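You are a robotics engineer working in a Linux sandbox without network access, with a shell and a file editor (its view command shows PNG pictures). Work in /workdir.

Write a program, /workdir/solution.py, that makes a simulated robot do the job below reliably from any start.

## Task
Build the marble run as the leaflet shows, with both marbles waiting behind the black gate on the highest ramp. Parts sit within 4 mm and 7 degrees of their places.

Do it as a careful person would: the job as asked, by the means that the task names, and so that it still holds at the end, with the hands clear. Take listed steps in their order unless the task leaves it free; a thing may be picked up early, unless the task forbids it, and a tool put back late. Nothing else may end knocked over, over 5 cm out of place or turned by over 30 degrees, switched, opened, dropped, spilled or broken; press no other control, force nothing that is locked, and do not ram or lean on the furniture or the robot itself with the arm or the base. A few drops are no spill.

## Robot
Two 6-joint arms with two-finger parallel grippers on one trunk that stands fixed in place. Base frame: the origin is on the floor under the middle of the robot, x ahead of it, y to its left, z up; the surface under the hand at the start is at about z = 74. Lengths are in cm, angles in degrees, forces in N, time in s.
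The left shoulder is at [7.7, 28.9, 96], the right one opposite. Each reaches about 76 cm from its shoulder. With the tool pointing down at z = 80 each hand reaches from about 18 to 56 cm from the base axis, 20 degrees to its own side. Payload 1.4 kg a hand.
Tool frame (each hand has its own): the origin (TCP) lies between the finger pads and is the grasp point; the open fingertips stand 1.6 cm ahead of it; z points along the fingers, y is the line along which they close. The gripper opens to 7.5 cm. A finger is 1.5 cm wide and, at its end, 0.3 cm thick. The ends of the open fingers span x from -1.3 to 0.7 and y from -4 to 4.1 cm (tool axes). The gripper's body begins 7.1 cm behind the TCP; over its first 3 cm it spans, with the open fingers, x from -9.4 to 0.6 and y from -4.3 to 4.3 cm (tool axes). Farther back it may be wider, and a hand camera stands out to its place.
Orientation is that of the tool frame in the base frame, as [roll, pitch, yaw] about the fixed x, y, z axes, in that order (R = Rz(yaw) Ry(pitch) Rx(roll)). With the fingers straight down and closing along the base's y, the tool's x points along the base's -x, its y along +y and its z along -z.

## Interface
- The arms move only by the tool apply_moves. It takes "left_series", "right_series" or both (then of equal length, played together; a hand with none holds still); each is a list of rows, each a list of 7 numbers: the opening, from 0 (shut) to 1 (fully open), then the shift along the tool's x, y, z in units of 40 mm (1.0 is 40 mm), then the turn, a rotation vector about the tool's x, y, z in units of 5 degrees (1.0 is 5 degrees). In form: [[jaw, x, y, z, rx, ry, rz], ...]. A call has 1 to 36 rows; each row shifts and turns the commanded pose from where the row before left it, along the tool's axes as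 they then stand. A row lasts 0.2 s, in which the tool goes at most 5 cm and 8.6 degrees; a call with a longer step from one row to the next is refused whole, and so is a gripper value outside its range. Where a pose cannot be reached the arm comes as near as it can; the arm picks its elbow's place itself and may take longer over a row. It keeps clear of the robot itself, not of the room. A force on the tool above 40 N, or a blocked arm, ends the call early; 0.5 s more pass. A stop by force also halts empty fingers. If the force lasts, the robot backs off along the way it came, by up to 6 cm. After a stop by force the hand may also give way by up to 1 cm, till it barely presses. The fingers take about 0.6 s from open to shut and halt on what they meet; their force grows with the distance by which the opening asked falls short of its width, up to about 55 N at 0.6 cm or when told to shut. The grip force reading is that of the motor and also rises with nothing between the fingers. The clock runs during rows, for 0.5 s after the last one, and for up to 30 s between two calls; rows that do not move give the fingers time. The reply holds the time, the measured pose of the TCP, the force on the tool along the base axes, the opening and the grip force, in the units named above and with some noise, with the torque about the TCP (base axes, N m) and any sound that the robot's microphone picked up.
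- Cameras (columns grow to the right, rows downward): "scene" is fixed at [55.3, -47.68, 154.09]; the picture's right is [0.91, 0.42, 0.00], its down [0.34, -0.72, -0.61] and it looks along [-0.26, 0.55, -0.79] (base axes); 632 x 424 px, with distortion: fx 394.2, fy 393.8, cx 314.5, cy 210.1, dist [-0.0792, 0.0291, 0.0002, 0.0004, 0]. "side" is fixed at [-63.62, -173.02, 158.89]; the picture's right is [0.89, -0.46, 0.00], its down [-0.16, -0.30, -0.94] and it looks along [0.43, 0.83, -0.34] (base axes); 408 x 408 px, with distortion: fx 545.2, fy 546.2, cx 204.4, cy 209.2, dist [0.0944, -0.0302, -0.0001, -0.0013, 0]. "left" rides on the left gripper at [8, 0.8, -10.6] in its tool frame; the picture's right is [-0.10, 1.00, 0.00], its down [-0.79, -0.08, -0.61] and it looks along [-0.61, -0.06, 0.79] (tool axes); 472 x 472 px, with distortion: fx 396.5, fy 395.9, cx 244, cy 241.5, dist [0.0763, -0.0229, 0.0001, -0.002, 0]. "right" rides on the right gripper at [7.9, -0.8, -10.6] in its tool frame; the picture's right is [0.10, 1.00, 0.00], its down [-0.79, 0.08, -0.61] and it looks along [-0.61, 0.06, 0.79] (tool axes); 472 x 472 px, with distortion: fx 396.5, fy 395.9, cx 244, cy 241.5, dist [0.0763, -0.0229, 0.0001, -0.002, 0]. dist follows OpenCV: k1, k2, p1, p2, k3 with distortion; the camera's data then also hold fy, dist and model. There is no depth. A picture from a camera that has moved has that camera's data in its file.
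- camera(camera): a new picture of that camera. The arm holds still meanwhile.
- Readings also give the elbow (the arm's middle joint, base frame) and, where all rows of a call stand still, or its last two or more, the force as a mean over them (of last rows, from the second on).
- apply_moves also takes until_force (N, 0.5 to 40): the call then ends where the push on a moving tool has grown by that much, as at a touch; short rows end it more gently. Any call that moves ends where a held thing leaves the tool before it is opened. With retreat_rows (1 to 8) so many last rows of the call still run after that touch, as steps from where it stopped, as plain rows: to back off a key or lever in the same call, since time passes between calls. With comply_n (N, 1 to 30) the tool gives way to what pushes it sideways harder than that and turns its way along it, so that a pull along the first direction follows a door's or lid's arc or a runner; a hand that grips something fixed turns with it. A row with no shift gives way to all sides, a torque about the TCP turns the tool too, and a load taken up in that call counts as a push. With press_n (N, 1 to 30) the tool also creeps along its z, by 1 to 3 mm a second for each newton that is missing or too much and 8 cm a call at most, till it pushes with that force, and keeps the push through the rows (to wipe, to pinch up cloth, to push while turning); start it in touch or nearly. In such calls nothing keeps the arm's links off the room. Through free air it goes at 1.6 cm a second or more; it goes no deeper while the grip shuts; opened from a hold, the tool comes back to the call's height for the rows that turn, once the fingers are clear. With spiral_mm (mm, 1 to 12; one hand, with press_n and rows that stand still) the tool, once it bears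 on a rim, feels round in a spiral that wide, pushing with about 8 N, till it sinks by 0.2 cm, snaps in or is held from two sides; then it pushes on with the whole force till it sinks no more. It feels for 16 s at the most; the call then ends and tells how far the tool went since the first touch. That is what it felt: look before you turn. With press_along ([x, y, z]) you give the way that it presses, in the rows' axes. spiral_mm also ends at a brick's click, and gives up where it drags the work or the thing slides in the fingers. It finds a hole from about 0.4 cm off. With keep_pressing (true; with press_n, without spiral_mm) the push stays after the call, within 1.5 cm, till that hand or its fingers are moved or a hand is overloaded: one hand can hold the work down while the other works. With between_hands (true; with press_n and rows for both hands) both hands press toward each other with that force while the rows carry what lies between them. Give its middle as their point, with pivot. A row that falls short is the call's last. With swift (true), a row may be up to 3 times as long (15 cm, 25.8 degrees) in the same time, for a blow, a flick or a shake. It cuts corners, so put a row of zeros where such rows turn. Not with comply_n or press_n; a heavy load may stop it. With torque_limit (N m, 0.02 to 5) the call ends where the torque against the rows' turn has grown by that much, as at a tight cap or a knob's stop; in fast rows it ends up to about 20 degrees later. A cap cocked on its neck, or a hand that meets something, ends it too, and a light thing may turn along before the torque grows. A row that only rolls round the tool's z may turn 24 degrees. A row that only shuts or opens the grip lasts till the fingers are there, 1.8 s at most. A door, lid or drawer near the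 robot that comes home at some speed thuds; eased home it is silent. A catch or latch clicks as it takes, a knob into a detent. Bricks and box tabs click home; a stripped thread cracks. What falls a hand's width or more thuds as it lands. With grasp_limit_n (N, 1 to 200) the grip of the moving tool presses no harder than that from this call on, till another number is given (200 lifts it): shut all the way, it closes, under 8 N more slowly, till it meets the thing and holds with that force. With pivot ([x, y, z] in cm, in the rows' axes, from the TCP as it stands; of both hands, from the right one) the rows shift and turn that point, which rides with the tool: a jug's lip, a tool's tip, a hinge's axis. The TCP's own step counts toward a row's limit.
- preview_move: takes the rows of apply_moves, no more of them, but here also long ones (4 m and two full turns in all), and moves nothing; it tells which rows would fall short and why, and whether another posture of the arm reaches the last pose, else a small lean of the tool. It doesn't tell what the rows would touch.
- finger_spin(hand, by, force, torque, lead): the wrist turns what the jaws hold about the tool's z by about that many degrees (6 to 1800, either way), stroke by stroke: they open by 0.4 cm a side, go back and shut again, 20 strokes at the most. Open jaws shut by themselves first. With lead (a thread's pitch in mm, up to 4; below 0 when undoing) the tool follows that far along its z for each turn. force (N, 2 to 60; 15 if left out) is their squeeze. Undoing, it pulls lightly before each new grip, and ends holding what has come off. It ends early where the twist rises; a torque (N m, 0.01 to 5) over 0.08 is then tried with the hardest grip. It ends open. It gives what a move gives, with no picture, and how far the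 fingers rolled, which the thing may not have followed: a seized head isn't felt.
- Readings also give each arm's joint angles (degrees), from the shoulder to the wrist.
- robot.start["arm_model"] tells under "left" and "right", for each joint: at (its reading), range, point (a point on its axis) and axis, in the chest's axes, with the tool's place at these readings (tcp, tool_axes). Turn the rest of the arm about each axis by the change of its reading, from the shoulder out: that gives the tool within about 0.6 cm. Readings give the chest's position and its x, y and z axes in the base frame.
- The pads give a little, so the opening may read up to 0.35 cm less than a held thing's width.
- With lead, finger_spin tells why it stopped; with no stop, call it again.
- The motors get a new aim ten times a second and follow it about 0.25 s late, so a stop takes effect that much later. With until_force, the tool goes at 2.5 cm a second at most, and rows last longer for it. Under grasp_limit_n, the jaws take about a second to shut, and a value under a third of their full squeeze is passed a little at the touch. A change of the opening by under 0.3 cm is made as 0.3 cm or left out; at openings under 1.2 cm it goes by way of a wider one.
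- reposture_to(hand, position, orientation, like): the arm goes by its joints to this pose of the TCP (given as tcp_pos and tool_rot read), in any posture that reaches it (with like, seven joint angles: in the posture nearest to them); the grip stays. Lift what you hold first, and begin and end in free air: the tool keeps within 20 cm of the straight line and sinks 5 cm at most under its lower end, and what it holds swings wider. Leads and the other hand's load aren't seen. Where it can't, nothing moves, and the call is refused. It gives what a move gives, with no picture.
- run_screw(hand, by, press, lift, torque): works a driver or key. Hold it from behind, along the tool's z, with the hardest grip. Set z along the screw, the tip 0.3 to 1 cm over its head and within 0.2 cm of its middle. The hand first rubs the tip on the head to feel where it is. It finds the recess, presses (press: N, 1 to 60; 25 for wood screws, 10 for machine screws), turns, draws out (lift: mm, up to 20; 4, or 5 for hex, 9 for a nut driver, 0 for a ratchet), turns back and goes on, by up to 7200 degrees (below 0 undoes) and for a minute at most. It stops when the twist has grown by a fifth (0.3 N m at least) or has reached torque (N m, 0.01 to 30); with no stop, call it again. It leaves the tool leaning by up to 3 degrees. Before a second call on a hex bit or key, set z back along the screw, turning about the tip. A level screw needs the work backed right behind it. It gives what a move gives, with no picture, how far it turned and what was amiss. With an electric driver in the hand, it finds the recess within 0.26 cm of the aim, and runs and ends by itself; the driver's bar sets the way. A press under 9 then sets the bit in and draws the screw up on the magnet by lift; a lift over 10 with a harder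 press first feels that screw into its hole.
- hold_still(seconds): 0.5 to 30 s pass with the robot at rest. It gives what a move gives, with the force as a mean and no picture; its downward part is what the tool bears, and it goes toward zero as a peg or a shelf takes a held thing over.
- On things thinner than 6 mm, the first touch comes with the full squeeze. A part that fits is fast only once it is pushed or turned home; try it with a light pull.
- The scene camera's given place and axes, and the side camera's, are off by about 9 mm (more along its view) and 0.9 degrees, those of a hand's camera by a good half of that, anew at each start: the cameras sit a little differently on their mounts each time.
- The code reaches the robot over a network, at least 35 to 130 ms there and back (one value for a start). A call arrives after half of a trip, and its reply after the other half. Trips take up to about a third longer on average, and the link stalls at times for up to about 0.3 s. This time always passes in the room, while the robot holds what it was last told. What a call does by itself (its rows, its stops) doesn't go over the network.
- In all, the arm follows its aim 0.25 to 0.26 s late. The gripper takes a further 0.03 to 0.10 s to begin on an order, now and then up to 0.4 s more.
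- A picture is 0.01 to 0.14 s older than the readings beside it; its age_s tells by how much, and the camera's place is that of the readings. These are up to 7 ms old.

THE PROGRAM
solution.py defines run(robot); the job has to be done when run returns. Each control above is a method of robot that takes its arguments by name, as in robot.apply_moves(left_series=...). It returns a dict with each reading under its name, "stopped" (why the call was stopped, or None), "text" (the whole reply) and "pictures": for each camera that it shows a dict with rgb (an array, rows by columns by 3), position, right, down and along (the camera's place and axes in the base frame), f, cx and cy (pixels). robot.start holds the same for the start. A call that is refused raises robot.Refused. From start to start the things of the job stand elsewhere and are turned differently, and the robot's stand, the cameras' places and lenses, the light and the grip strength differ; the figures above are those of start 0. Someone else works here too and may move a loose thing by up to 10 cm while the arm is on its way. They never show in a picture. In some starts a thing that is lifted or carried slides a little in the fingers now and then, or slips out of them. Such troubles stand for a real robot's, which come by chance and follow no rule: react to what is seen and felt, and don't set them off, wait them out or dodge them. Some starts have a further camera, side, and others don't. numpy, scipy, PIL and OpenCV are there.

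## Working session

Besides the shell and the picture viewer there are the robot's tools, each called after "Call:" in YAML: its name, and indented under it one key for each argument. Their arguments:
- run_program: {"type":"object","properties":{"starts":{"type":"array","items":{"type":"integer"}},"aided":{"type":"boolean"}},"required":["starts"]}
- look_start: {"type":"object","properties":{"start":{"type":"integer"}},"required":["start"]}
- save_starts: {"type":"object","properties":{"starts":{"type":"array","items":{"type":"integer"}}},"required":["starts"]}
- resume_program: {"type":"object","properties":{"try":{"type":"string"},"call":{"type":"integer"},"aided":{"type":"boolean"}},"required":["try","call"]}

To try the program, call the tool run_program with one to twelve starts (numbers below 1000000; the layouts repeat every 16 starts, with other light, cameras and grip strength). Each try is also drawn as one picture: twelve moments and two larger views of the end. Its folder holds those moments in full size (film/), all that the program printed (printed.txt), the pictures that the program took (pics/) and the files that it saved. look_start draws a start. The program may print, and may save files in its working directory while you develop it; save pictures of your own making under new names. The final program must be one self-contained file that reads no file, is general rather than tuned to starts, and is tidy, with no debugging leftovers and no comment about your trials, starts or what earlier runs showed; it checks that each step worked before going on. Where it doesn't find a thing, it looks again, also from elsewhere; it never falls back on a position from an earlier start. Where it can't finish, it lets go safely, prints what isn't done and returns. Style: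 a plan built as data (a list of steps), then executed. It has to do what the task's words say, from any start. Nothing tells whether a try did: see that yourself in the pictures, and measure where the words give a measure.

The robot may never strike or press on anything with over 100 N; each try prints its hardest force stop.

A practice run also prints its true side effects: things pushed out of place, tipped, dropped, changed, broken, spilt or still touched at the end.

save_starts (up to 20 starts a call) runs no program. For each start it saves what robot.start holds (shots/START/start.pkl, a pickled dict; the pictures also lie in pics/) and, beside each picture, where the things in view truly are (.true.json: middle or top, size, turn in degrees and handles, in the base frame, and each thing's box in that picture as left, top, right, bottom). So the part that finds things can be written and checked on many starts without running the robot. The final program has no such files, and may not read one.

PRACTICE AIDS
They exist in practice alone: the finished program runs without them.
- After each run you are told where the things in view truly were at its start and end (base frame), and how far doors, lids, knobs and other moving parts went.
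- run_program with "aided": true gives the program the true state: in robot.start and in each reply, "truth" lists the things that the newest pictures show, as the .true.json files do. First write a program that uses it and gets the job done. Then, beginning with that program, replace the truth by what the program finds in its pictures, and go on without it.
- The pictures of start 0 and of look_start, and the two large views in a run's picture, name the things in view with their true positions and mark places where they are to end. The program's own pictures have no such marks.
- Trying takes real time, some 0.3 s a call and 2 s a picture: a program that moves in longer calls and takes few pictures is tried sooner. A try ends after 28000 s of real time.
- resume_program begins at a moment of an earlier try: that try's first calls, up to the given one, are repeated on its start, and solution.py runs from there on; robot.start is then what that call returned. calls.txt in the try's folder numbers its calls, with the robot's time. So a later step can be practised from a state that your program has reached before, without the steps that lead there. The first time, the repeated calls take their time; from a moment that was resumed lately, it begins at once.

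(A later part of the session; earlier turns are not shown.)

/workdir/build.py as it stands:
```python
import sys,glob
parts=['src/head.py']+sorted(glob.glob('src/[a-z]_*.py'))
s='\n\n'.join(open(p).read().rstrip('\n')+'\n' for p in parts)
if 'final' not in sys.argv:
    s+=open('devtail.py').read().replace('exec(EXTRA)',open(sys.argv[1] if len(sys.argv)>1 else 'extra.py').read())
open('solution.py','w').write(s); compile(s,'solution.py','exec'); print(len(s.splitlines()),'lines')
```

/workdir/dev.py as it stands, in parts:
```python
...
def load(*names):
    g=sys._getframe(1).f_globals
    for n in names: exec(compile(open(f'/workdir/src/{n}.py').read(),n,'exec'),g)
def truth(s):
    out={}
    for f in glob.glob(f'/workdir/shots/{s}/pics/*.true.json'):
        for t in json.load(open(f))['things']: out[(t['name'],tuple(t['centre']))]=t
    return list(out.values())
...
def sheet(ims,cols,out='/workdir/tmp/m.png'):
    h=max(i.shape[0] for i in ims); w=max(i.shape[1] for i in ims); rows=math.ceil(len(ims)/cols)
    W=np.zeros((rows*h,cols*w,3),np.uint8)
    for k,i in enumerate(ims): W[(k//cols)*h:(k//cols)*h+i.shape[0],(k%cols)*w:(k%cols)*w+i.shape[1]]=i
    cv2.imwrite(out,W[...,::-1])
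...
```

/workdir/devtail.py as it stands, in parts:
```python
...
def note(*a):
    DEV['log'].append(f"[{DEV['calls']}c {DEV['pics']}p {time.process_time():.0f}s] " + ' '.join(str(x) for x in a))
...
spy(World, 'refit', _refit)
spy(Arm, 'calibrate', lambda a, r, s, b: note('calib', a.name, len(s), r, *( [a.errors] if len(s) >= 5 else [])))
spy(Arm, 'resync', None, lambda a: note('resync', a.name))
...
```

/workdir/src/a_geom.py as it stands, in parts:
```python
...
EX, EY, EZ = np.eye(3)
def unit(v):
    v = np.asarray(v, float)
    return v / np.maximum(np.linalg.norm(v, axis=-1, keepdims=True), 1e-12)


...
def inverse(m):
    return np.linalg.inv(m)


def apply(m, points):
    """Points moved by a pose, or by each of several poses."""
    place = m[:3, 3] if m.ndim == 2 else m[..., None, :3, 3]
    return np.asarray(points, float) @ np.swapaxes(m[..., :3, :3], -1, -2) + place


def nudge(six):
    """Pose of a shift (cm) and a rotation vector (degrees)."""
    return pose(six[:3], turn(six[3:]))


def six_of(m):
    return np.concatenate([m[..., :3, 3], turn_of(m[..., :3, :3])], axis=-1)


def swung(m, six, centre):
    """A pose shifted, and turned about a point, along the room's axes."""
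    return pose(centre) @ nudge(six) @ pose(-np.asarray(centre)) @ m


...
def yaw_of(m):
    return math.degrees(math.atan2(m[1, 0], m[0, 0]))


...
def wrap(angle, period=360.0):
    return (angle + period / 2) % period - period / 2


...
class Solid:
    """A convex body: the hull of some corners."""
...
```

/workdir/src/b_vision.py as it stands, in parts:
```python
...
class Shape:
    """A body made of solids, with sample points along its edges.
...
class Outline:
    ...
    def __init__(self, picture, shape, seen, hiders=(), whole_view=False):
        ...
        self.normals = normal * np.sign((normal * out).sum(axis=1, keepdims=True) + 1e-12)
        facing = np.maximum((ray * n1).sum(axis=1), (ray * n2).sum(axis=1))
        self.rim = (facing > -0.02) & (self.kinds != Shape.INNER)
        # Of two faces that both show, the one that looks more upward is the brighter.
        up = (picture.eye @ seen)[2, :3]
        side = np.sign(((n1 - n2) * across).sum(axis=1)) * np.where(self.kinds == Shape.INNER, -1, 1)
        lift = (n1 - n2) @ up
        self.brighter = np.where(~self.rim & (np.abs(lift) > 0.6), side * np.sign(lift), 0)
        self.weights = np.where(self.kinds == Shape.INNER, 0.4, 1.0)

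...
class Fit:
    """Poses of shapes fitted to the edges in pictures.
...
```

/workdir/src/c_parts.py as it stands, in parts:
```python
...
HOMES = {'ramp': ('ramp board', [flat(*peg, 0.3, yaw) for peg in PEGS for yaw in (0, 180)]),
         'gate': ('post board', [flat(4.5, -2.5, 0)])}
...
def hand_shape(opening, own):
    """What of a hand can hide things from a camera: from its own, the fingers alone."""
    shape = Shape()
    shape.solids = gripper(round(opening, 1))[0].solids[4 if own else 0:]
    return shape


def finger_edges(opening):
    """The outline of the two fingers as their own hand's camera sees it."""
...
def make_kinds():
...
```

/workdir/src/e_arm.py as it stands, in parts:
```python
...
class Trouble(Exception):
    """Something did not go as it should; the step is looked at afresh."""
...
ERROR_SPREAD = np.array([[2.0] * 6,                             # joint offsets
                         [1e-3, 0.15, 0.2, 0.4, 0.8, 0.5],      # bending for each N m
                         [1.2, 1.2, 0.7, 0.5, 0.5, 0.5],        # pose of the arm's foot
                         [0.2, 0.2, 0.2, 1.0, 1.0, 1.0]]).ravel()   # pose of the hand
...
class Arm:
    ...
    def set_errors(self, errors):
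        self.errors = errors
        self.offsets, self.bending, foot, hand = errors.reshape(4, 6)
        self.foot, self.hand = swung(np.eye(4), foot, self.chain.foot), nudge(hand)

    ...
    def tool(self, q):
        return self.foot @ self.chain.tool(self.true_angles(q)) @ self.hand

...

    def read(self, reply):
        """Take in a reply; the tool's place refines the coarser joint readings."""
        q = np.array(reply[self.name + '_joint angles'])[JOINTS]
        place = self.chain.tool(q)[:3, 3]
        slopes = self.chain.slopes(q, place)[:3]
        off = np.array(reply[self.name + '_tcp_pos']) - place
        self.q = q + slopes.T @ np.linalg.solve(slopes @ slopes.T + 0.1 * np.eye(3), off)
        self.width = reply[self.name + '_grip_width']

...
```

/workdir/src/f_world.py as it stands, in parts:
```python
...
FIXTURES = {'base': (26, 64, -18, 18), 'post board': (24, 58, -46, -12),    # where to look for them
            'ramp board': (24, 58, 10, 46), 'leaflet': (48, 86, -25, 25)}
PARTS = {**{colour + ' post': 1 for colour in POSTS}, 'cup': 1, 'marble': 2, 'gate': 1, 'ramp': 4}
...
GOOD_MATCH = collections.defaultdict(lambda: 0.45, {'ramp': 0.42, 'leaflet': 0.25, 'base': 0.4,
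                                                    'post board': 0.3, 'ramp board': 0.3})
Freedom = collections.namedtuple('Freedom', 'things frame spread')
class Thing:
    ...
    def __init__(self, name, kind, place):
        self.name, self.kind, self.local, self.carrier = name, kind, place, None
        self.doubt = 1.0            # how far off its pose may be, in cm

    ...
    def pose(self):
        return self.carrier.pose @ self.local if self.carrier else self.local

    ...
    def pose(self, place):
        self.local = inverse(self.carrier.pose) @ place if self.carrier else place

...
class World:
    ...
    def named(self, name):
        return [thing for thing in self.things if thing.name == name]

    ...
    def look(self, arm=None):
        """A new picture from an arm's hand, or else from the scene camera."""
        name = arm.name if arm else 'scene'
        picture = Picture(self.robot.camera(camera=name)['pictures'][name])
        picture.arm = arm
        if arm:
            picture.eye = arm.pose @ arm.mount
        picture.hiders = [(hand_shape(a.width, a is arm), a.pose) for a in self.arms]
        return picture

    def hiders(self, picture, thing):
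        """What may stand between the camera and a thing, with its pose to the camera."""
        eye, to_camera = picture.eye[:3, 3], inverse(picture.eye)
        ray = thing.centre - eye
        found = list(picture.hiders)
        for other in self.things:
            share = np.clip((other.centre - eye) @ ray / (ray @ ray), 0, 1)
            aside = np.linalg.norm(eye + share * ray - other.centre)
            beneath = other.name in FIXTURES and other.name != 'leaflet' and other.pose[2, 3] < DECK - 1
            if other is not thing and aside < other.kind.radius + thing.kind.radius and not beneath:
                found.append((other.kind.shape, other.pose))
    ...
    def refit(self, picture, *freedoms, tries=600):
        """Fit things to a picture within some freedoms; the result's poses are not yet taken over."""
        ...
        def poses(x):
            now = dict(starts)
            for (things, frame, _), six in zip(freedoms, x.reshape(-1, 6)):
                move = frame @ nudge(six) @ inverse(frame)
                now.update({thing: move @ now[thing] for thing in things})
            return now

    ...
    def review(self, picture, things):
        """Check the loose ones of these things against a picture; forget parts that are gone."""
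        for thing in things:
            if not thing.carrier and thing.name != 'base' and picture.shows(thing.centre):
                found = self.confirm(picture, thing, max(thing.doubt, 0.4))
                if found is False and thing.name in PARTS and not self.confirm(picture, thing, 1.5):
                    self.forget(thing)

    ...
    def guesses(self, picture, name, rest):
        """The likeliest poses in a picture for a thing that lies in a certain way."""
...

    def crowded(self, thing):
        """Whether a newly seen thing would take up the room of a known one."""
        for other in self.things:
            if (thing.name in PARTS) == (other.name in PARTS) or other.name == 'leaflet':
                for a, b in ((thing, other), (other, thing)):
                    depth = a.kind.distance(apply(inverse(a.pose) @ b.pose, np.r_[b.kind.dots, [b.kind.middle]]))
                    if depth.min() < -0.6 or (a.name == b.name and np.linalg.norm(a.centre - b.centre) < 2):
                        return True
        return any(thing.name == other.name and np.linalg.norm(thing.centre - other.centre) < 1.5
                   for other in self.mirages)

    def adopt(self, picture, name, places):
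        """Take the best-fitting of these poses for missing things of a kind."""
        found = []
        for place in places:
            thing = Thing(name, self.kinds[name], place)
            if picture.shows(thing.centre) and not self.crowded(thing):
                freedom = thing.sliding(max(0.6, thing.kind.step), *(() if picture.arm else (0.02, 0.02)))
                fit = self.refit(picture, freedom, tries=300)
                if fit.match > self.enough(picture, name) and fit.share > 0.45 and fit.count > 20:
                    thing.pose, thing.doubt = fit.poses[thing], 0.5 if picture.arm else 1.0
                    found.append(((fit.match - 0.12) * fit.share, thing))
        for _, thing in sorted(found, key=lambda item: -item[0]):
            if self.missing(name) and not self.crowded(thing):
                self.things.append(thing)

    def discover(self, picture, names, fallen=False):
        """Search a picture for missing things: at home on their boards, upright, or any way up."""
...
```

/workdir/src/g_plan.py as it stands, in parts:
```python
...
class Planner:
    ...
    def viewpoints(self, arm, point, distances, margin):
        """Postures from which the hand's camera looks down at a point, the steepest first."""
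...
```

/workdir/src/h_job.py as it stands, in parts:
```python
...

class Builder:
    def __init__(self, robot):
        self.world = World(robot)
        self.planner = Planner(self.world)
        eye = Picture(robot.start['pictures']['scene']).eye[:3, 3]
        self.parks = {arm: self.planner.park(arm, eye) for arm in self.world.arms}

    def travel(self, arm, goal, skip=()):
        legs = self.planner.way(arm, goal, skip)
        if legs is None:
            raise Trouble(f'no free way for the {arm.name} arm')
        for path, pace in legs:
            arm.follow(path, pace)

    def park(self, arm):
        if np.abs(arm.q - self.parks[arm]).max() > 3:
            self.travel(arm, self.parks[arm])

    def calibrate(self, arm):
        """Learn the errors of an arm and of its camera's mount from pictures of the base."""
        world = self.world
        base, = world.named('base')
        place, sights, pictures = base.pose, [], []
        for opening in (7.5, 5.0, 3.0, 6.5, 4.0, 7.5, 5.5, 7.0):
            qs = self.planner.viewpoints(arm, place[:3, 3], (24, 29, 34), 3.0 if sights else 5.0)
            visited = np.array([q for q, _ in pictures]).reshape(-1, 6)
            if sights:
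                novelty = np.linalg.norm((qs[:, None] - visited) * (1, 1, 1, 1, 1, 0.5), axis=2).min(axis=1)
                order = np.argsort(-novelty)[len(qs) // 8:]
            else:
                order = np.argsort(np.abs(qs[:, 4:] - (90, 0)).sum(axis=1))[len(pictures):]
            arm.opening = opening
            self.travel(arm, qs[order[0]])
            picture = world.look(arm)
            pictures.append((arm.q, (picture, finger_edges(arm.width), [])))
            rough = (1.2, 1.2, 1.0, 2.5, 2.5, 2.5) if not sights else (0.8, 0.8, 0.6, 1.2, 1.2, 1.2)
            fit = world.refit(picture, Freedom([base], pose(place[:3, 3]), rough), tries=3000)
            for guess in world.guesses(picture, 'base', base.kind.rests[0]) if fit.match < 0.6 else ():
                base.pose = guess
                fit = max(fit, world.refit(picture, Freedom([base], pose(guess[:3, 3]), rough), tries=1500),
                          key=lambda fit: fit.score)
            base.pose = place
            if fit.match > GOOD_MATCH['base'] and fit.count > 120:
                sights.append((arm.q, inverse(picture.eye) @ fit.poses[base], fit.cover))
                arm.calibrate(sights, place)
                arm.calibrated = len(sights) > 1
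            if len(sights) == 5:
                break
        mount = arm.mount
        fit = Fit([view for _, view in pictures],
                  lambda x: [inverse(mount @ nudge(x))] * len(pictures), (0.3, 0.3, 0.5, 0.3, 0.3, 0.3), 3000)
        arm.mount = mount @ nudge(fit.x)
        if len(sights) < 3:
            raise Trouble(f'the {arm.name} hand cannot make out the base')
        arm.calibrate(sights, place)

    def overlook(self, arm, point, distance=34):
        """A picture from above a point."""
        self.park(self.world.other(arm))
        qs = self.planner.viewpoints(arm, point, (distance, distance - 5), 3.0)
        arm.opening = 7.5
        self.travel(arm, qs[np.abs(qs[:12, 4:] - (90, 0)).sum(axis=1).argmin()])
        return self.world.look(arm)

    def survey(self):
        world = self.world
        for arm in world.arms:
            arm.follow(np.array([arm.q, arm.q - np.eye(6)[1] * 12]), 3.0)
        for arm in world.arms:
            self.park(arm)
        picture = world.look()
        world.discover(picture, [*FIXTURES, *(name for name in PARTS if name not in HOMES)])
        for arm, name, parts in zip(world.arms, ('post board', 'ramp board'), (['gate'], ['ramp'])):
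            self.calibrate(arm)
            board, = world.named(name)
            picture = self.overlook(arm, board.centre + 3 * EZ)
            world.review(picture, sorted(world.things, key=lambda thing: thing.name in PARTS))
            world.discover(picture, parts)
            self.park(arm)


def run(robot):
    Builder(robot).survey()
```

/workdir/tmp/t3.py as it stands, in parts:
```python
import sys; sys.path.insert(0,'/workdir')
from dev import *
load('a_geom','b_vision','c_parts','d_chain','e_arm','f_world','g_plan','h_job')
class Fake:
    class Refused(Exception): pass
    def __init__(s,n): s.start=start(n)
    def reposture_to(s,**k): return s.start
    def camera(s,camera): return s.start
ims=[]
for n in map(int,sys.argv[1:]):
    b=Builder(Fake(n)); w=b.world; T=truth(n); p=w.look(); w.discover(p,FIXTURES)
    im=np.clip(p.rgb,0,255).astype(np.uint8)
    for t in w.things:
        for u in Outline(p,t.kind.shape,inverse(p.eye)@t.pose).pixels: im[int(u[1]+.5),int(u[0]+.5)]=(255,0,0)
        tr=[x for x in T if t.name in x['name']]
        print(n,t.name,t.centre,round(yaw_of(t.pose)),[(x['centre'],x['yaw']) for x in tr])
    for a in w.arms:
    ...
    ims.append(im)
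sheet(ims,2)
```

View /workdir/tmp/m.png

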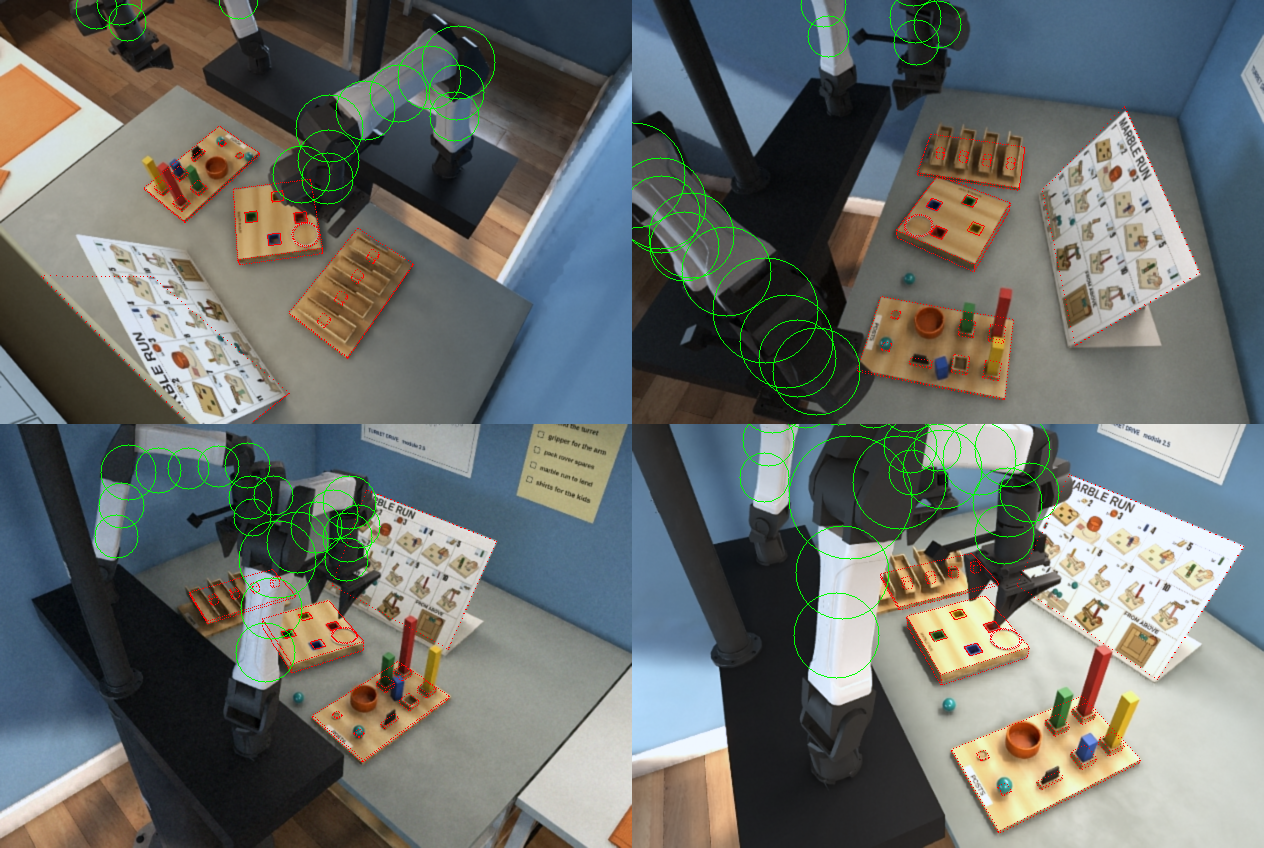

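```bash
cd /workdir; cat tmp/o1.txt | head
python3 - <<'EOF'
p='/workdir/src/b_vision.py'; s=open(p).read()
s=s.replace('''        self.weights = np.where(self.kinds == Shape.INNER''','''        self.brighter[self.rim & (self.tints == 'white')] = -1
        self.weights = np.where(self.kinds == Shape.INNER''')
open(p,'w').write(s)

p='/workdir/src/e_arm.py'; s=open(p).read()
a=s.index('    def calibrate(self'); b=s.index('    def read(self')
s=s[:a]+'''    def calibrate(self, sights, base, doubt):
        """Fit the errors to sights of the base: (reading, its pose to the camera, covariance).

        The base may stand about doubt cm off the given pose; its fitted pose is returned.
        """
        qs, seens, covers = map(np.array, zip(*sights))
        whiten = inverse(np.linalg.cholesky(covers + np.diag([0.08] * 3 + [0.13] * 3) ** 2))
        centre = pose(base[:3, 3])

        def placed(z):
            return swung(base, doubt * np.r_[z[:2], 0, 0, 0, z[2]], base[:3, 3])

        def misses(z):
            self.set_errors(z[3:] * ERROR_SPREAD)
            off = inverse(centre) @ self.tool(qs) @ self.mount @ seens @ inverse(placed(z)) @ centre
            return np.r_[(whiten @ six_of(off)[..., None]).ravel(), z]

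        z = np.zeros(3 + len(ERROR_SPREAD))
        for _ in range(4):
            now = misses(z)
            slopes = np.array([misses(z + step) - now for step in 1e-3 * np.eye(len(z))]).T * 1e3
            z = z - np.linalg.lstsq(slopes, now, rcond=None)[0]
        self.misfit = np.linalg.norm(misses(z)[:-len(z)].reshape(-1, 6), axis=1)
        return placed(z)

'''+s[b:]
open(p,'w').write(s)

p='/workdir/src/f_world.py'; s=open(p).read()
s=s.replace('''        picture.hiders = [(hand_shape(a.width, a is arm), a.pose) for a in self.arms]
        return picture
''','''        picture.hiders = [(hand_shape(a.width, a is arm), a.pose) for a in self.arms]
        picture.hiders += [(a.shape(), np.eye(4)) for a in self.arms if a is not arm]
        if not arm:
            self.realign(picture)
        return picture

    def realign(self, picture):
        """Correct the scene camera's pose by the things whose poses are well known."""
        known = [thing for thing in self.things if thing.doubt < 0.5 and thing.name != 'ramp']
        if known:
            fit = self.refit(picture, Freedom(known, picture.eye, (0.9, 0.9, 1.3, 0.9, 0.9, 0.9)), tries=4000)
            picture.eye = known[0].pose @ inverse(fit.poses[known[0]]) @ picture.eye
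''')
s=s.replace("0.5 if picture.arm else 1.0","0.5 if picture.arm else 1.2")
s=s.replace("self.doubt = 1.0 ","self.doubt = 1.2 ")
open(p,'w').write(s)

p='/workdir/src/e_arm.py'; s=open(p).read()
s=s.replace('''    def calibrate(self''','''    def shape(self):
        """The arm's links as they hide things from a camera."""
        shape, balls = Shape(), np.r_[[self.chain.foot - 8 * EZ], self.balls(self.q)]
        corners = 3.8 * np.r_[np.eye(3), -np.eye(3), unit(list(itertools.product((-1, 1), repeat=3)))]
        shape.solids = [Solid(np.r_[balls[a] + corners, balls[b] + corners])
                        for a, b in ((0, 3), (3, 7), (7, 10), (8, 9))]
        return shape

    def calibrate(self''')
open(p,'w').write(s)

p='/workdir/src/h_job.py'; s=open(p).read()
a=s.index('    def calibrate(self'); b=s.index('    def overlook')
s=s[:a]+'''    def calibrate(self, arm):
        """Learn the errors of an arm and of its camera's mount from pictures of the base."""
        world = self.world
        base, = world.named('base')
        given, doubt = base.pose, 3.0 if base.doubt > 0.5 else 0.01
        sights, views, visited = [], [], []
        for opening in (7.5, 5.0, 3.0, 6.5, 4.0, 7.5, 5.5, 7.0):
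            qs = self.planner.viewpoints(arm, base.pose[:3, 3], (24, 29, 34), 3.0 if sights else 5.0)
            if sights:
                novelty = np.linalg.norm((qs[:, None] - visited) * (1, 1, 1, 1, 1, 0.5), axis=2).min(axis=1)
                q = qs[np.argsort(-novelty)[len(qs) // 8]]
            else:
                q = qs[np.argsort(np.abs(qs[:, 4:] - (90, 0)).sum(axis=1))[len(views)]]
            arm.opening = opening
            self.travel(arm, q)
            picture = world.look(arm)
            visited.append(arm.q)
            views.append((picture, finger_edges(arm.width), []))
            fit = world.find_base(picture, 1.0 if sights else 2.0)
            if fit:
                sights.append((arm.q, inverse(picture.eye) @ fit.poses[base], fit.cover))
                base.pose = arm.calibrate(sights, given, doubt)
                arm.calibrated = len(sights) > 1
            if len(sights) == 5:
                break
        if len(sights) < 3:
            raise Trouble(f'the {arm.name} hand cannot make out the base')
        mount = arm.mount
        fit = Fit(views, lambda x: [inverse(mount @ nudge(x))] * len(views), MOUNT_SPREAD, 4000)
        arm.mount = mount @ nudge(fit.x)
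        base.pose, base.doubt = arm.calibrate(sights, given, doubt), 0.3
        self.last_fit = fit

'''+s[b:]
a=s.index('        picture = world.look()\n'); b=s.index('def run(')
s=s[:a]+'''        scene = world.look()
        plain = [*FIXTURES, *(name for name in PARTS if name not in HOMES)]
        world.discover(scene, plain)
        self.calibrate(world.arms[0])
        world.things = world.named('base')
        world.realign(scene)
        world.discover(scene, plain)
        for arm, name, parts in zip(world.arms, ('post board', 'ramp board'), (['gate'], ['ramp'])):
            if not arm.calibrated:
                self.calibrate(arm)
            board, = world.named(name)
            picture = self.overlook(arm, board.centre + 3 * EZ)
            world.review(picture, [thing for thing in world.things if thing.name in PARTS])
            world.things.remove(board)
            world.discover(picture, [name, *parts])
            self.park(arm)


'''+s[b:]
s=s.replace("class Builder:","MOUNT_SPREAD = (0.3, 0.3, 0.5, 0.3, 0.3, 0.3)\n\n\nclass Builder:")
open(p,'w').write(s)

p='/workdir/src/f_world.py'; s=open(p).read()
s=s.replace('''    def crowded(self''','''    def find_base(self, picture, rough):
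        """The base's fit to a hand camera's picture whose own pose is only roughly known."""
        base, = self.named('base')
        place, spread = base.pose, rough * np.array([0.7, 0.7, 0.5, 1.2, 1.2, 1.2])
        best = self.refit(picture, Freedom([base], pose(place[:3, 3]), spread), tries=3000)
        if best.match < 0.6:
            for base.pose in itertools.islice(self.guesses(picture, 'base', base.kind.rests[0]), 6):
                fit = self.refit(picture, Freedom([base], pose(base.pose[:3, 3]), spread), tries=1500)
                best = max(best, fit, key=lambda fit: fit.score)
            base.pose = place
        return best if best.match > GOOD_MATCH['base'] and best.count > 120 else None

    def crowded(self''')
open(p,'w').write(s)
p='/workdir/devtail.py'; s=open(p).read()
s=s.replace("lambda a, r, s, b: note('calib', a.name, len(s), r, *( [a.errors] if len(s) >= 5 else [])))","lambda a, r, s, b, d: note('calib', a.name, len(s), a.misfit, r[:2, 3], *( [a.errors] if len(s) >= 5 else [])))\nspy(Builder, 'calibrate', lambda b, r, a: note('mount', b.last_fit.x, b.last_fit.match, b.last_fit.count))")
open(p,'w').write(s)
EOF
python3 build.py; python3 tmp/t3.py 1 11 13 | grep -v base
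```

```text
1646 lines
1 post board [ 38.39 -23.46  75.14] -91 [([38.1, -24.4, 75.1], -91.0)]
1 ramp board [40.91 28.   75.59] -90 [([41.2, 27.8, 75.6], -90.0)]
1 leaflet [77.14  9.69 87.26] -90 [([72.4, 7.3, 87.3], -105.0)]
11 post board [ 40.06 -31.01  75.15] -92 [([38.0, -34.1, 75.1], -92.0)]
11 ramp board [43.23 27.24 75.6 ] -104 [([36.1, 19.1, 75.6], -99.0)]
11 leaflet [77.2  -7.21 87.25] -88 [([70.4, -11.5, 87.3], -86.0)]
13 post board [ 39.39 -37.03  75.15] -91 [([38.6, -35.9, 75.1], -90.0)]
13 ramp board [37.68 20.56 75.6 ] -94 [([37.7, 21.0, 75.6], -93.0)]
13 leaflet [76.92 -9.95 87.26] -80 [([73.2, -8.7, 87.3], -78.0)]
```

Call:
run_program:
  starts: [0]
  aided: true

```text
start 0: the program ran to its end; ended at 172 s after 40 calls; force stops 0; side effects: none; picture: runs/011_start0/film.png
truly, at the start (base frame, cm): marble run base middle [41.3, -2.3, 75.5], turned -94.0 degrees; catch cup middle [31.9, -22.5, 76.3], turned -93.0 degrees; red post middle [45.4, -22.8, 83.2], turned -93.0 degrees; wooden ramp middle [24.0, 22.4, 78.4], turned -71.0 degrees; yellow post middle [45.0, -30.3, 81.4], turned -93.0 degrees; wooden ramp middle [30.1, 24.5, 78.4], turned -71.0 degrees; green post middle [39.4, -22.4, 79.6], turned -93.0 degrees; wooden ramp middle [36.1, 26.6, 78.4], turned -71.0 degrees; blue post middle [35.7, -30.2, 77.8], turned 119.0 degrees; wooden ramp middle [43.7, 23.7, 78.1], turned -68.0 degrees; start gate middle [31.5, -30.5, 76.7], turned -93.0 degrees; glass marble middle [21.9, -11.6, 75.2], turned 93.0 degrees; glass marble middle [24.3, -28.1, 76.3], turned -93.0 degrees; ramp board middle [32.3, 25.3, 75.6], turned -71.0 degrees; post board middle [34.2, -26.2, 75.1], turned -93.0 degrees; marble run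 leaflet middle [66.9, 4.3, 87.3], turned -95.0 degrees
truly, at the end (base frame, cm): marble run base middle [41.3, -2.3, 75.5], turned -94.0 degrees; catch cup middle [31.9, -22.5, 76.3], turned -93.0 degrees; red post middle [45.4, -22.8, 83.2], turned -93.0 degrees; wooden ramp middle [24.0, 22.4, 78.4], turned -71.0 degrees; yellow post middle [45.0, -30.3, 81.4], turned -93.0 degrees; wooden ramp middle [30.1, 24.5, 78.4], turned -71.0 degrees; green post middle [39.4, -22.4, 79.6], turned -93.0 degrees; wooden ramp middle [36.1, 26.6, 78.4], turned -71.0 degrees; blue post middle [35.7, -30.2, 77.8], turned 119.0 degrees; wooden ramp middle [43.7, 23.7, 78.1], turned -68.0 degrees; start gate middle [31.5, -30.5, 76.7], turned -93.0 degrees; glass marble middle [21.9, -11.6, 75.2], turned 93.0 degrees; glass marble middle [24.3, -28.1, 76.3], turned -93.0 degrees
[40c 14p 69s] end, robot time 172.0
```

```bash
cd /workdir; cat > view.py <<'EOF'
"""view.py RUN cols scale n[:fitindex,..|all|none][@x0,y0,x1,y1] ...   (hand pics rotated 180; crop after rotation)"""
from dev import *
run=sorted(glob.glob(f'/workdir/runs/{sys.argv[1]}*'))[0]; D=pickle.load(open(run+'/dev.pkl','rb')); k=float(sys.argv[3]); ims=[]
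for a in sys.argv[4:]:
    a,_,crop=a.partition('@'); n,_,sel=a.partition(':'); S=D['shots'][int(n)]
    im=cv2.imdecode(S['data']['rgb'],1); im=np.clip(255*(im/255)**0.8,0,255).astype(np.uint8); im=cv2.resize(im,None,fx=k,fy=k,interpolation=cv2.INTER_CUBIC); F=S['fits']
    if sel=='none': F=[]
    elif sel and sel!='all': F=[F[int(i)] for i in sel.split(',')]
    elif not sel:
        best={}
        for f in F:
            if all(f['known']): best[(tuple(f['names']),tuple(np.round(f['poses'][0][:2,3]/4)))]=f
            elif any(t[0]==f['names'][0] and np.linalg.norm(t[1][:3,3]-f['poses'][0][:3,3])<1e-6 for t in (D['shots'].get(int(n)+1) or {'things':D['end']})['things']): best[id(f)]=f
        F=list(best.values())
    for f in F:
        for u,h in zip(f['px'],f['hits'] if len(f['hits'])==len(f['px']) else np.zeros(len(f['px']))):
            x,y=np.rint((u+.5)*k-.5).astype(int); im[y:y+1+(k>2),x:x+1+(k>2)]=(0,255,0) if h>.4 else (255,0,255)
    if S['arm']: im=im[::-1,::-1]
    if crop: x0,y0,x1,y1=(int(int(v)*k) for v in crop.split(',')); im=im[y0:y1,x0:x1]
    im=np.ascontiguousarray(im); cv2.putText(im,f"{n} {S['arm']}",(3,14),0,0.5,(255,255,0),1); ims.append(im)
    print(n,S['arm'],*[f"{'+'.join(x[:5] for x in f['names'])} {f['match']:.2f}/{f['count']}" for f in F][:14],sep='; ')
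sheet(ims,int(sys.argv[2]))
EOF
cat > cmp.py <<'EOF'
from dev import *
load('a_geom','b_vision','c_parts'); K=make_kinds()
def match(name,x): return name.split()[-1] in x['name'].split() and name.split()[0] in x['name'].split() and (('board' in name)==('board' in x['name'])) and (name!='marble' or 'glass' in x['name'])
for a in sys.argv[1:]:
  for run in sorted(glob.glob(f'/workdir/runs/{a}*')):
    D=pickle.load(open(run+'/dev.pkl','rb')); T=truth(int(run.split('start')[1])%16); out=[]
    for name,P,car,d in D['end']:
        c=apply(P,K[name].middle); tr=min((x for x in T if match(name,x)),key=lambda x:np.linalg.norm(c[:2]-x['centre'][:2]),default=None)
        if tr: e=c-tr['centre']; out.append(f"{name[:6]}({e[0]:.1f},{e[1]:.1f},{e[2]:.1f},{wrap(yaw_of(P)-tr['yaw'],K[name].period) if K[name].period>20 else 0:.0f})")
    print(run[-12:],len(D['end']),*out)
EOF
cat runs/011_start0/log.txt; python3 cmp.py 011; python3 view.py 011 4 0.8 1 2 3 4 5 6 7 8 9 10 11 12 13
```

```text
[0c 0p 1s] resync right
[1c 0p 1s] resync left
[10c 2p 15s] calib right 1 [0.1] [41.93 -1.99]
[12c 3p 20s] calib right 2 [0.73 0.74] [42.1  -2.18]
[15c 4p 20s] calib right 3 [0.74 0.76 0.8 ] [42.2  -2.41]
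[18c 5p 26s] calib right 4 [1.35 1.14 1.18 1.78] [42.09 -2.16]
[20c 6p 27s] calib right 5 [1.58 1.48 1.09 1.58 1.4 ] [42.01 -2.26] [ 0.55 -0.34 -0.14 -2.42  1.59 -0.37  0.    0.03  0.02  0.36 -0.74  0.01 -0.26 -0.03  0.2   0.06 -0.15  0.03  0.24 -0.52  0.12  0.29  0.06  0.89]
[20c 6p 27s] calib right 5 [1.53 1.42 1.22 1.65 1.11] [42.02 -2.3 ] [ 0.53 -0.3  -0.07 -2.54  1.59  0.36  0.    0.03  0.02  0.39 -0.55  0.01 -0.27 -0.04  0.37  0.04 -0.13  0.03  0.06  0.01 -0.05 -0.05 -0.11  0.07]
[20c 6p 27s] mount [-0.53 -0.3   0.09  0.21 -0.27 -0.18] 0.8675942928780637 645
[26c 8p 42s] calib left 1 [0.13] [42.02 -2.3 ]
[28c 9p 47s] calib left 2 [0.37 0.4 ] [42.02 -2.3 ]
[32c 11p 57s] calib left 3 [0.84 0.92 1.  ] [42.02 -2.3 ]
[35c 12p 61s] calib left 4 [0.63 1.7  0.87 1.46] [42.02 -2.3 ]
[37c 13p 62s] calib left 5 [1.33 1.8  1.17 1.57 1.42] [42.02 -2.3 ] [ 0.02 -0.54  0.46 -3.87  1.   -1.69  0.    0.05 -0.03  0.34  0.07  0.01 -0.72 -0.4   0.41  0.41 -0.53 -0.   -0.31 -0.13 -0.18 -0.24 -0.25  0.67]
[37c 13p 62s] calib left 5 [1.32 1.8  1.17 1.48 1.47] [42.02 -2.3 ] [ 0.01 -0.55  0.46 -3.86  0.99 -1.91 -0.    0.05 -0.03  0.33 -0.01  0.01 -0.74 -0.4   0.39  0.41 -0.53 -0.    0.05 -0.02 -0.1   0.08 -0.24  0.52]
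[37c 13p 62s] mount [-0.15  0.37  0.18  0.03  0.29  0.16] 0.8465552038003803 774
[40c 14p 69s] end, robot time 172.0
s/011_start0 16 base(0.7,0.0,-0.0,-0) leafle(3.0,0.6,-0.0,-0) blue p(0.9,-0.1,-0.3,2) green (1.3,-0.1,-0.3,-1) yellow(1.5,-0.3,0.0,-2) red po(0.5,0.1,-0.0,1) cup(0.8,-0.1,0.1,0) marble(0.8,-0.1,-0.3,0) marble(0.6,0.3,-0.0,0) post b(0.7,-0.0,0.4,-0) gate(-9.1,-9.3,-0.9,73) ramp b(0.7,0.1,0.4,0) ramp(0.7,0.1,0.5,0) ramp(0.6,0.1,0.5,0) ramp(0.7,0.1,0.5,0) ramp(-1.8,-1.6,-0.3,179)
1; None; base 0.33/530; post  0.37/442; ramp  0.40/318; leafl 0.32/183; blue  0.51/148; green 0.51/202; yello 0.38/256; red p 0.58/310; cup 0.33/168; marbl 0.75/52; marbl 0.91/52; base 0.47/530
2; right; base 0.61/365
3; right; base 0.22/362; base 0.13/392
4; right; base 0.61/334
5; right; base 0.21/381; base 0.19/386
6; right; base 0.63/279
7; right; blue  0.53/148; green 0.65/185; yello 0.48/152; red p 0.55/54; cup 0.57/157; marbl 0.74/33; marbl 0.76/33; post  0.70/274; gate 0.93/91
8; left; base 0.27/396; base 0.02/397
9; left; base 0.35/336; base 0.19/345; base 0.19/294
10; left; base 0.39/448; base 0.12/250
11; left; base 0.29/403; base 0.16/353; base 0.17/383
12; left; base 0.32/324; base 0.05/332; base 0.05/317
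13; left; base 0.61/368
```

View /workdir/tmp/m.png

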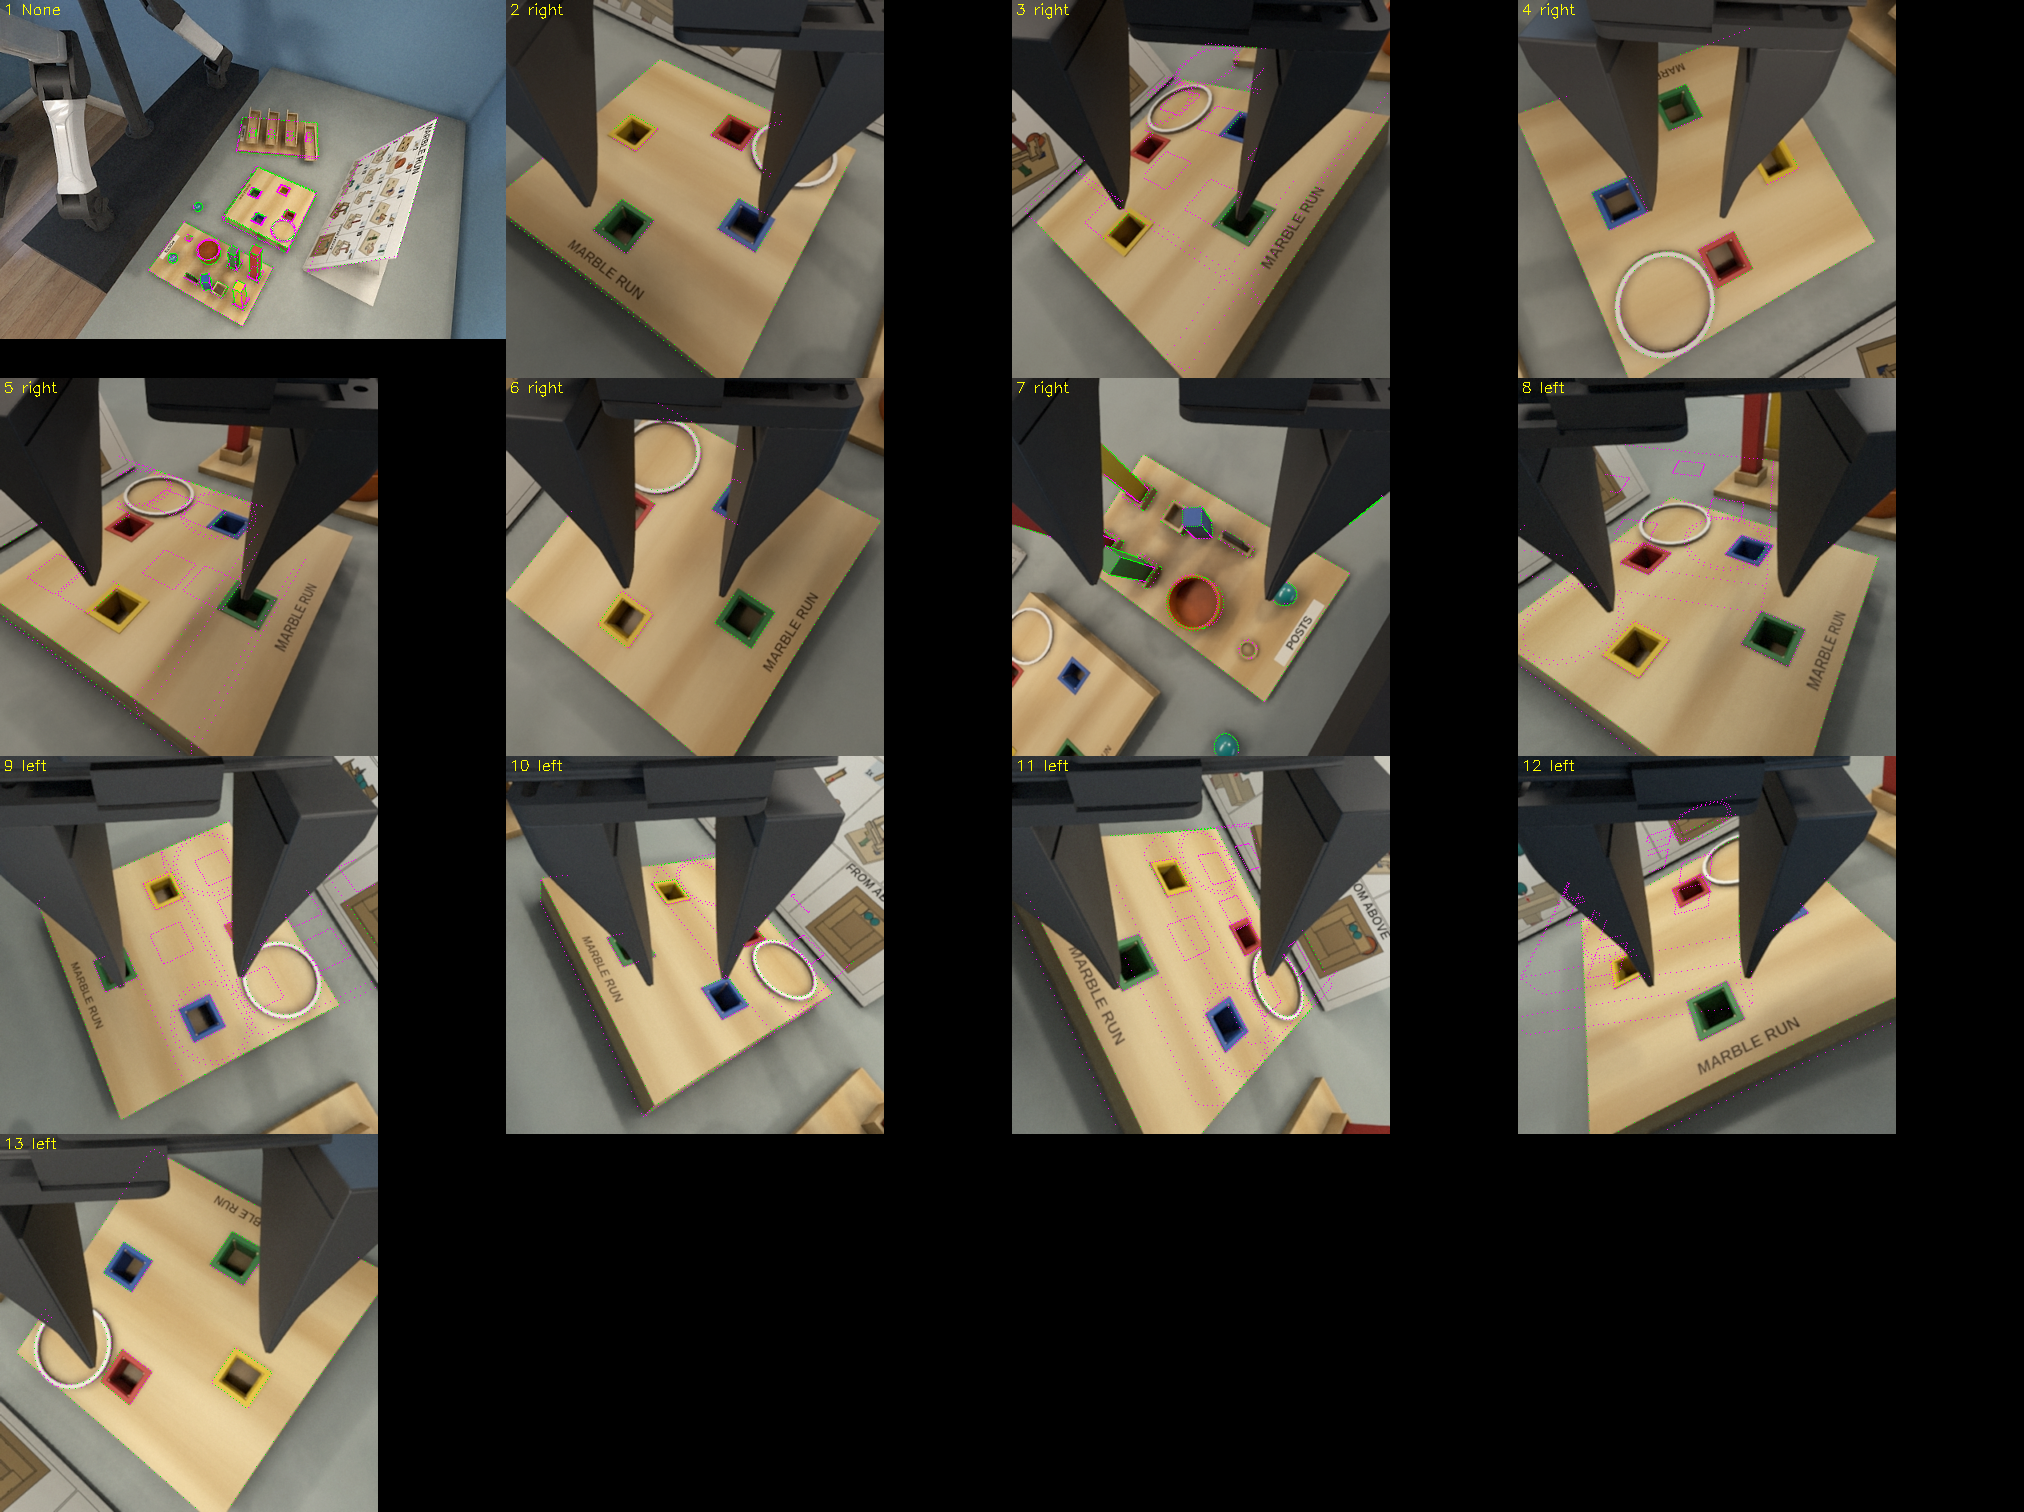

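```bash
cd /workdir; python3 view.py 011 2 1.5 7 14; python3 - <<'EOF'
from dev import *
D=pickle.load(open('runs/011_start0/dev.pkl','rb'))
for n in (7,14):
    for f in D['shots'][n]['fits']:
        if f['names'][0] in ('gate','ramp'): print(n,f['names'],f['starts'][0][:3,3],f['poses'][0][:3,3],round(np.degrees(np.arctan2(*f['poses'][0][1::-1,0]))),'%.2f %d %.2f'%(f['match'],f['count'],f['share']))
EOF
```

```text
7; right; blue  0.53/148; green 0.65/185; yello 0.48/152; red p 0.55/54; cup 0.57/157; marbl 0.74/33; marbl 0.76/33; post  0.70/274; gate 0.93/91
14; left; ramp  0.53/211; ramp 0.82/249; ramp 0.65/447; ramp 0.72/493; ramp 0.50/239
7 ['gate'] [ 32.16 -30.58  75.24] [ 32.21 -30.57  75.19] -93 0.34 120 0.79
7 ['gate'] [ 23.41 -37.31  74.  ] [ 23.16 -38.03  74.04] 159 0.58 71 0.47
7 ['gate'] [ 23.1  -38.24  74.  ] [ 22.83 -38.92  74.05] 159 0.54 77 0.51
7 ['gate'] [ 22.49 -39.77  74.  ] [ 22.49 -39.8   74.  ] 160 0.93 91 0.59
7 ['gate'] [ 22.18 -40.7   74.  ] [ 22.17 -40.68  73.99] 160 0.94 80 0.52
7 ['gate'] [ 23.72 -35.94  74.  ] [ 23.66 -36.67  74.04] 159 0.61 67 0.44
7 ['gate'] [ 25.27 -31.49  74.9 ] [ 25.39 -31.51  74.9 ] 171 0.93 29 0.18
7 ['gate'] [ 24.03 -35.01  74.  ] [ 23.97 -35.83  74.04] 159 0.63 62 0.41
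7 ['gate'] [ 44.8  -42.24  74.  ] [ 44.97 -42.09  74.03] 108 0.28 149 1.00
7 ['gate'] [ 24.97 -32.39  74.9 ] [ 24.93 -33.11  74.93] 160 0.88 35 0.23
7 ['gate'] [ 41.91 -22.19  74.9 ] [ 42.11 -22.17  74.92] -2 0.24 70 0.45
7 ['gate'] [ 31.57 -30.59  74.9 ] [ 32.27 -30.61  74.89] 87 0.35 119 0.79
7 ['gate'] [ 40.11 -22.79  74.9 ] [ 39.92 -22.12  74.9 ] -2 0.20 136 0.88
7 ['gate'] [ 25.87 -28.19  74.9 ] [ 25.81 -28.3   74.9 ] 173 0.64 30 0.17
7 ['gate'] [ 46.95 -43.47  74.  ] [ 46.29 -42.4   73.84] 30 0.14 148 1.00
14 ['ramp'] [24.88 21.96 75.56] [24.89 21.96 75.65] -71 0.82 249 0.67
14 ['ramp'] [24.88 21.96 75.56] [24.81 22.38 75.2 ] 108 0.55 265 0.72
14 ['ramp'] [30.92 24.06 75.59] [30.94 24.07 75.68] -71 0.65 447 0.93
14 ['ramp'] [30.92 24.06 75.59] [31.37 23.56 74.98] 105 0.38 444 0.97
14 ['ramp'] [36.97 26.16 75.61] [37.02 26.17 75.64] -71 0.72 493 0.99
14 ['ramp'] [36.97 26.16 75.61] [36.84 26.59 75.86] 104 0.47 439 0.93
14 ['ramp'] [43.02 28.25 75.63] [42.79 28.54 75.81] -69 0.28 359 0.72
14 ['ramp'] [43.02 28.25 75.63] [43.06 27.47 75.94] 104 0.29 296 0.62
14 ['ramp'] [27.76 22.8  74.9 ] [28.68 21.84 75.14] -71 0.45 260 0.52
14 ['ramp'] [27.76 23.3  74.9 ] [28.16 23.46 74.89] 108 0.50 239 0.51
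14 ['ramp'] [27.26 25.3  74.9 ] [27.43 25.63 74.57] 108 0.50 189 0.41
14 ['ramp'] [34.27 24.8  74.9 ] [33.85 25.67 74.73] -72 0.36 180 0.36
14 ['ramp'] [33.77 26.8  74.9 ] [32.98 26.57 74.85] 104 0.32 270 0.57
14 ['ramp'] [35.03 45.95 74.  ] [35.62 45.86 74.24] 152 0.28 420 0.87
```

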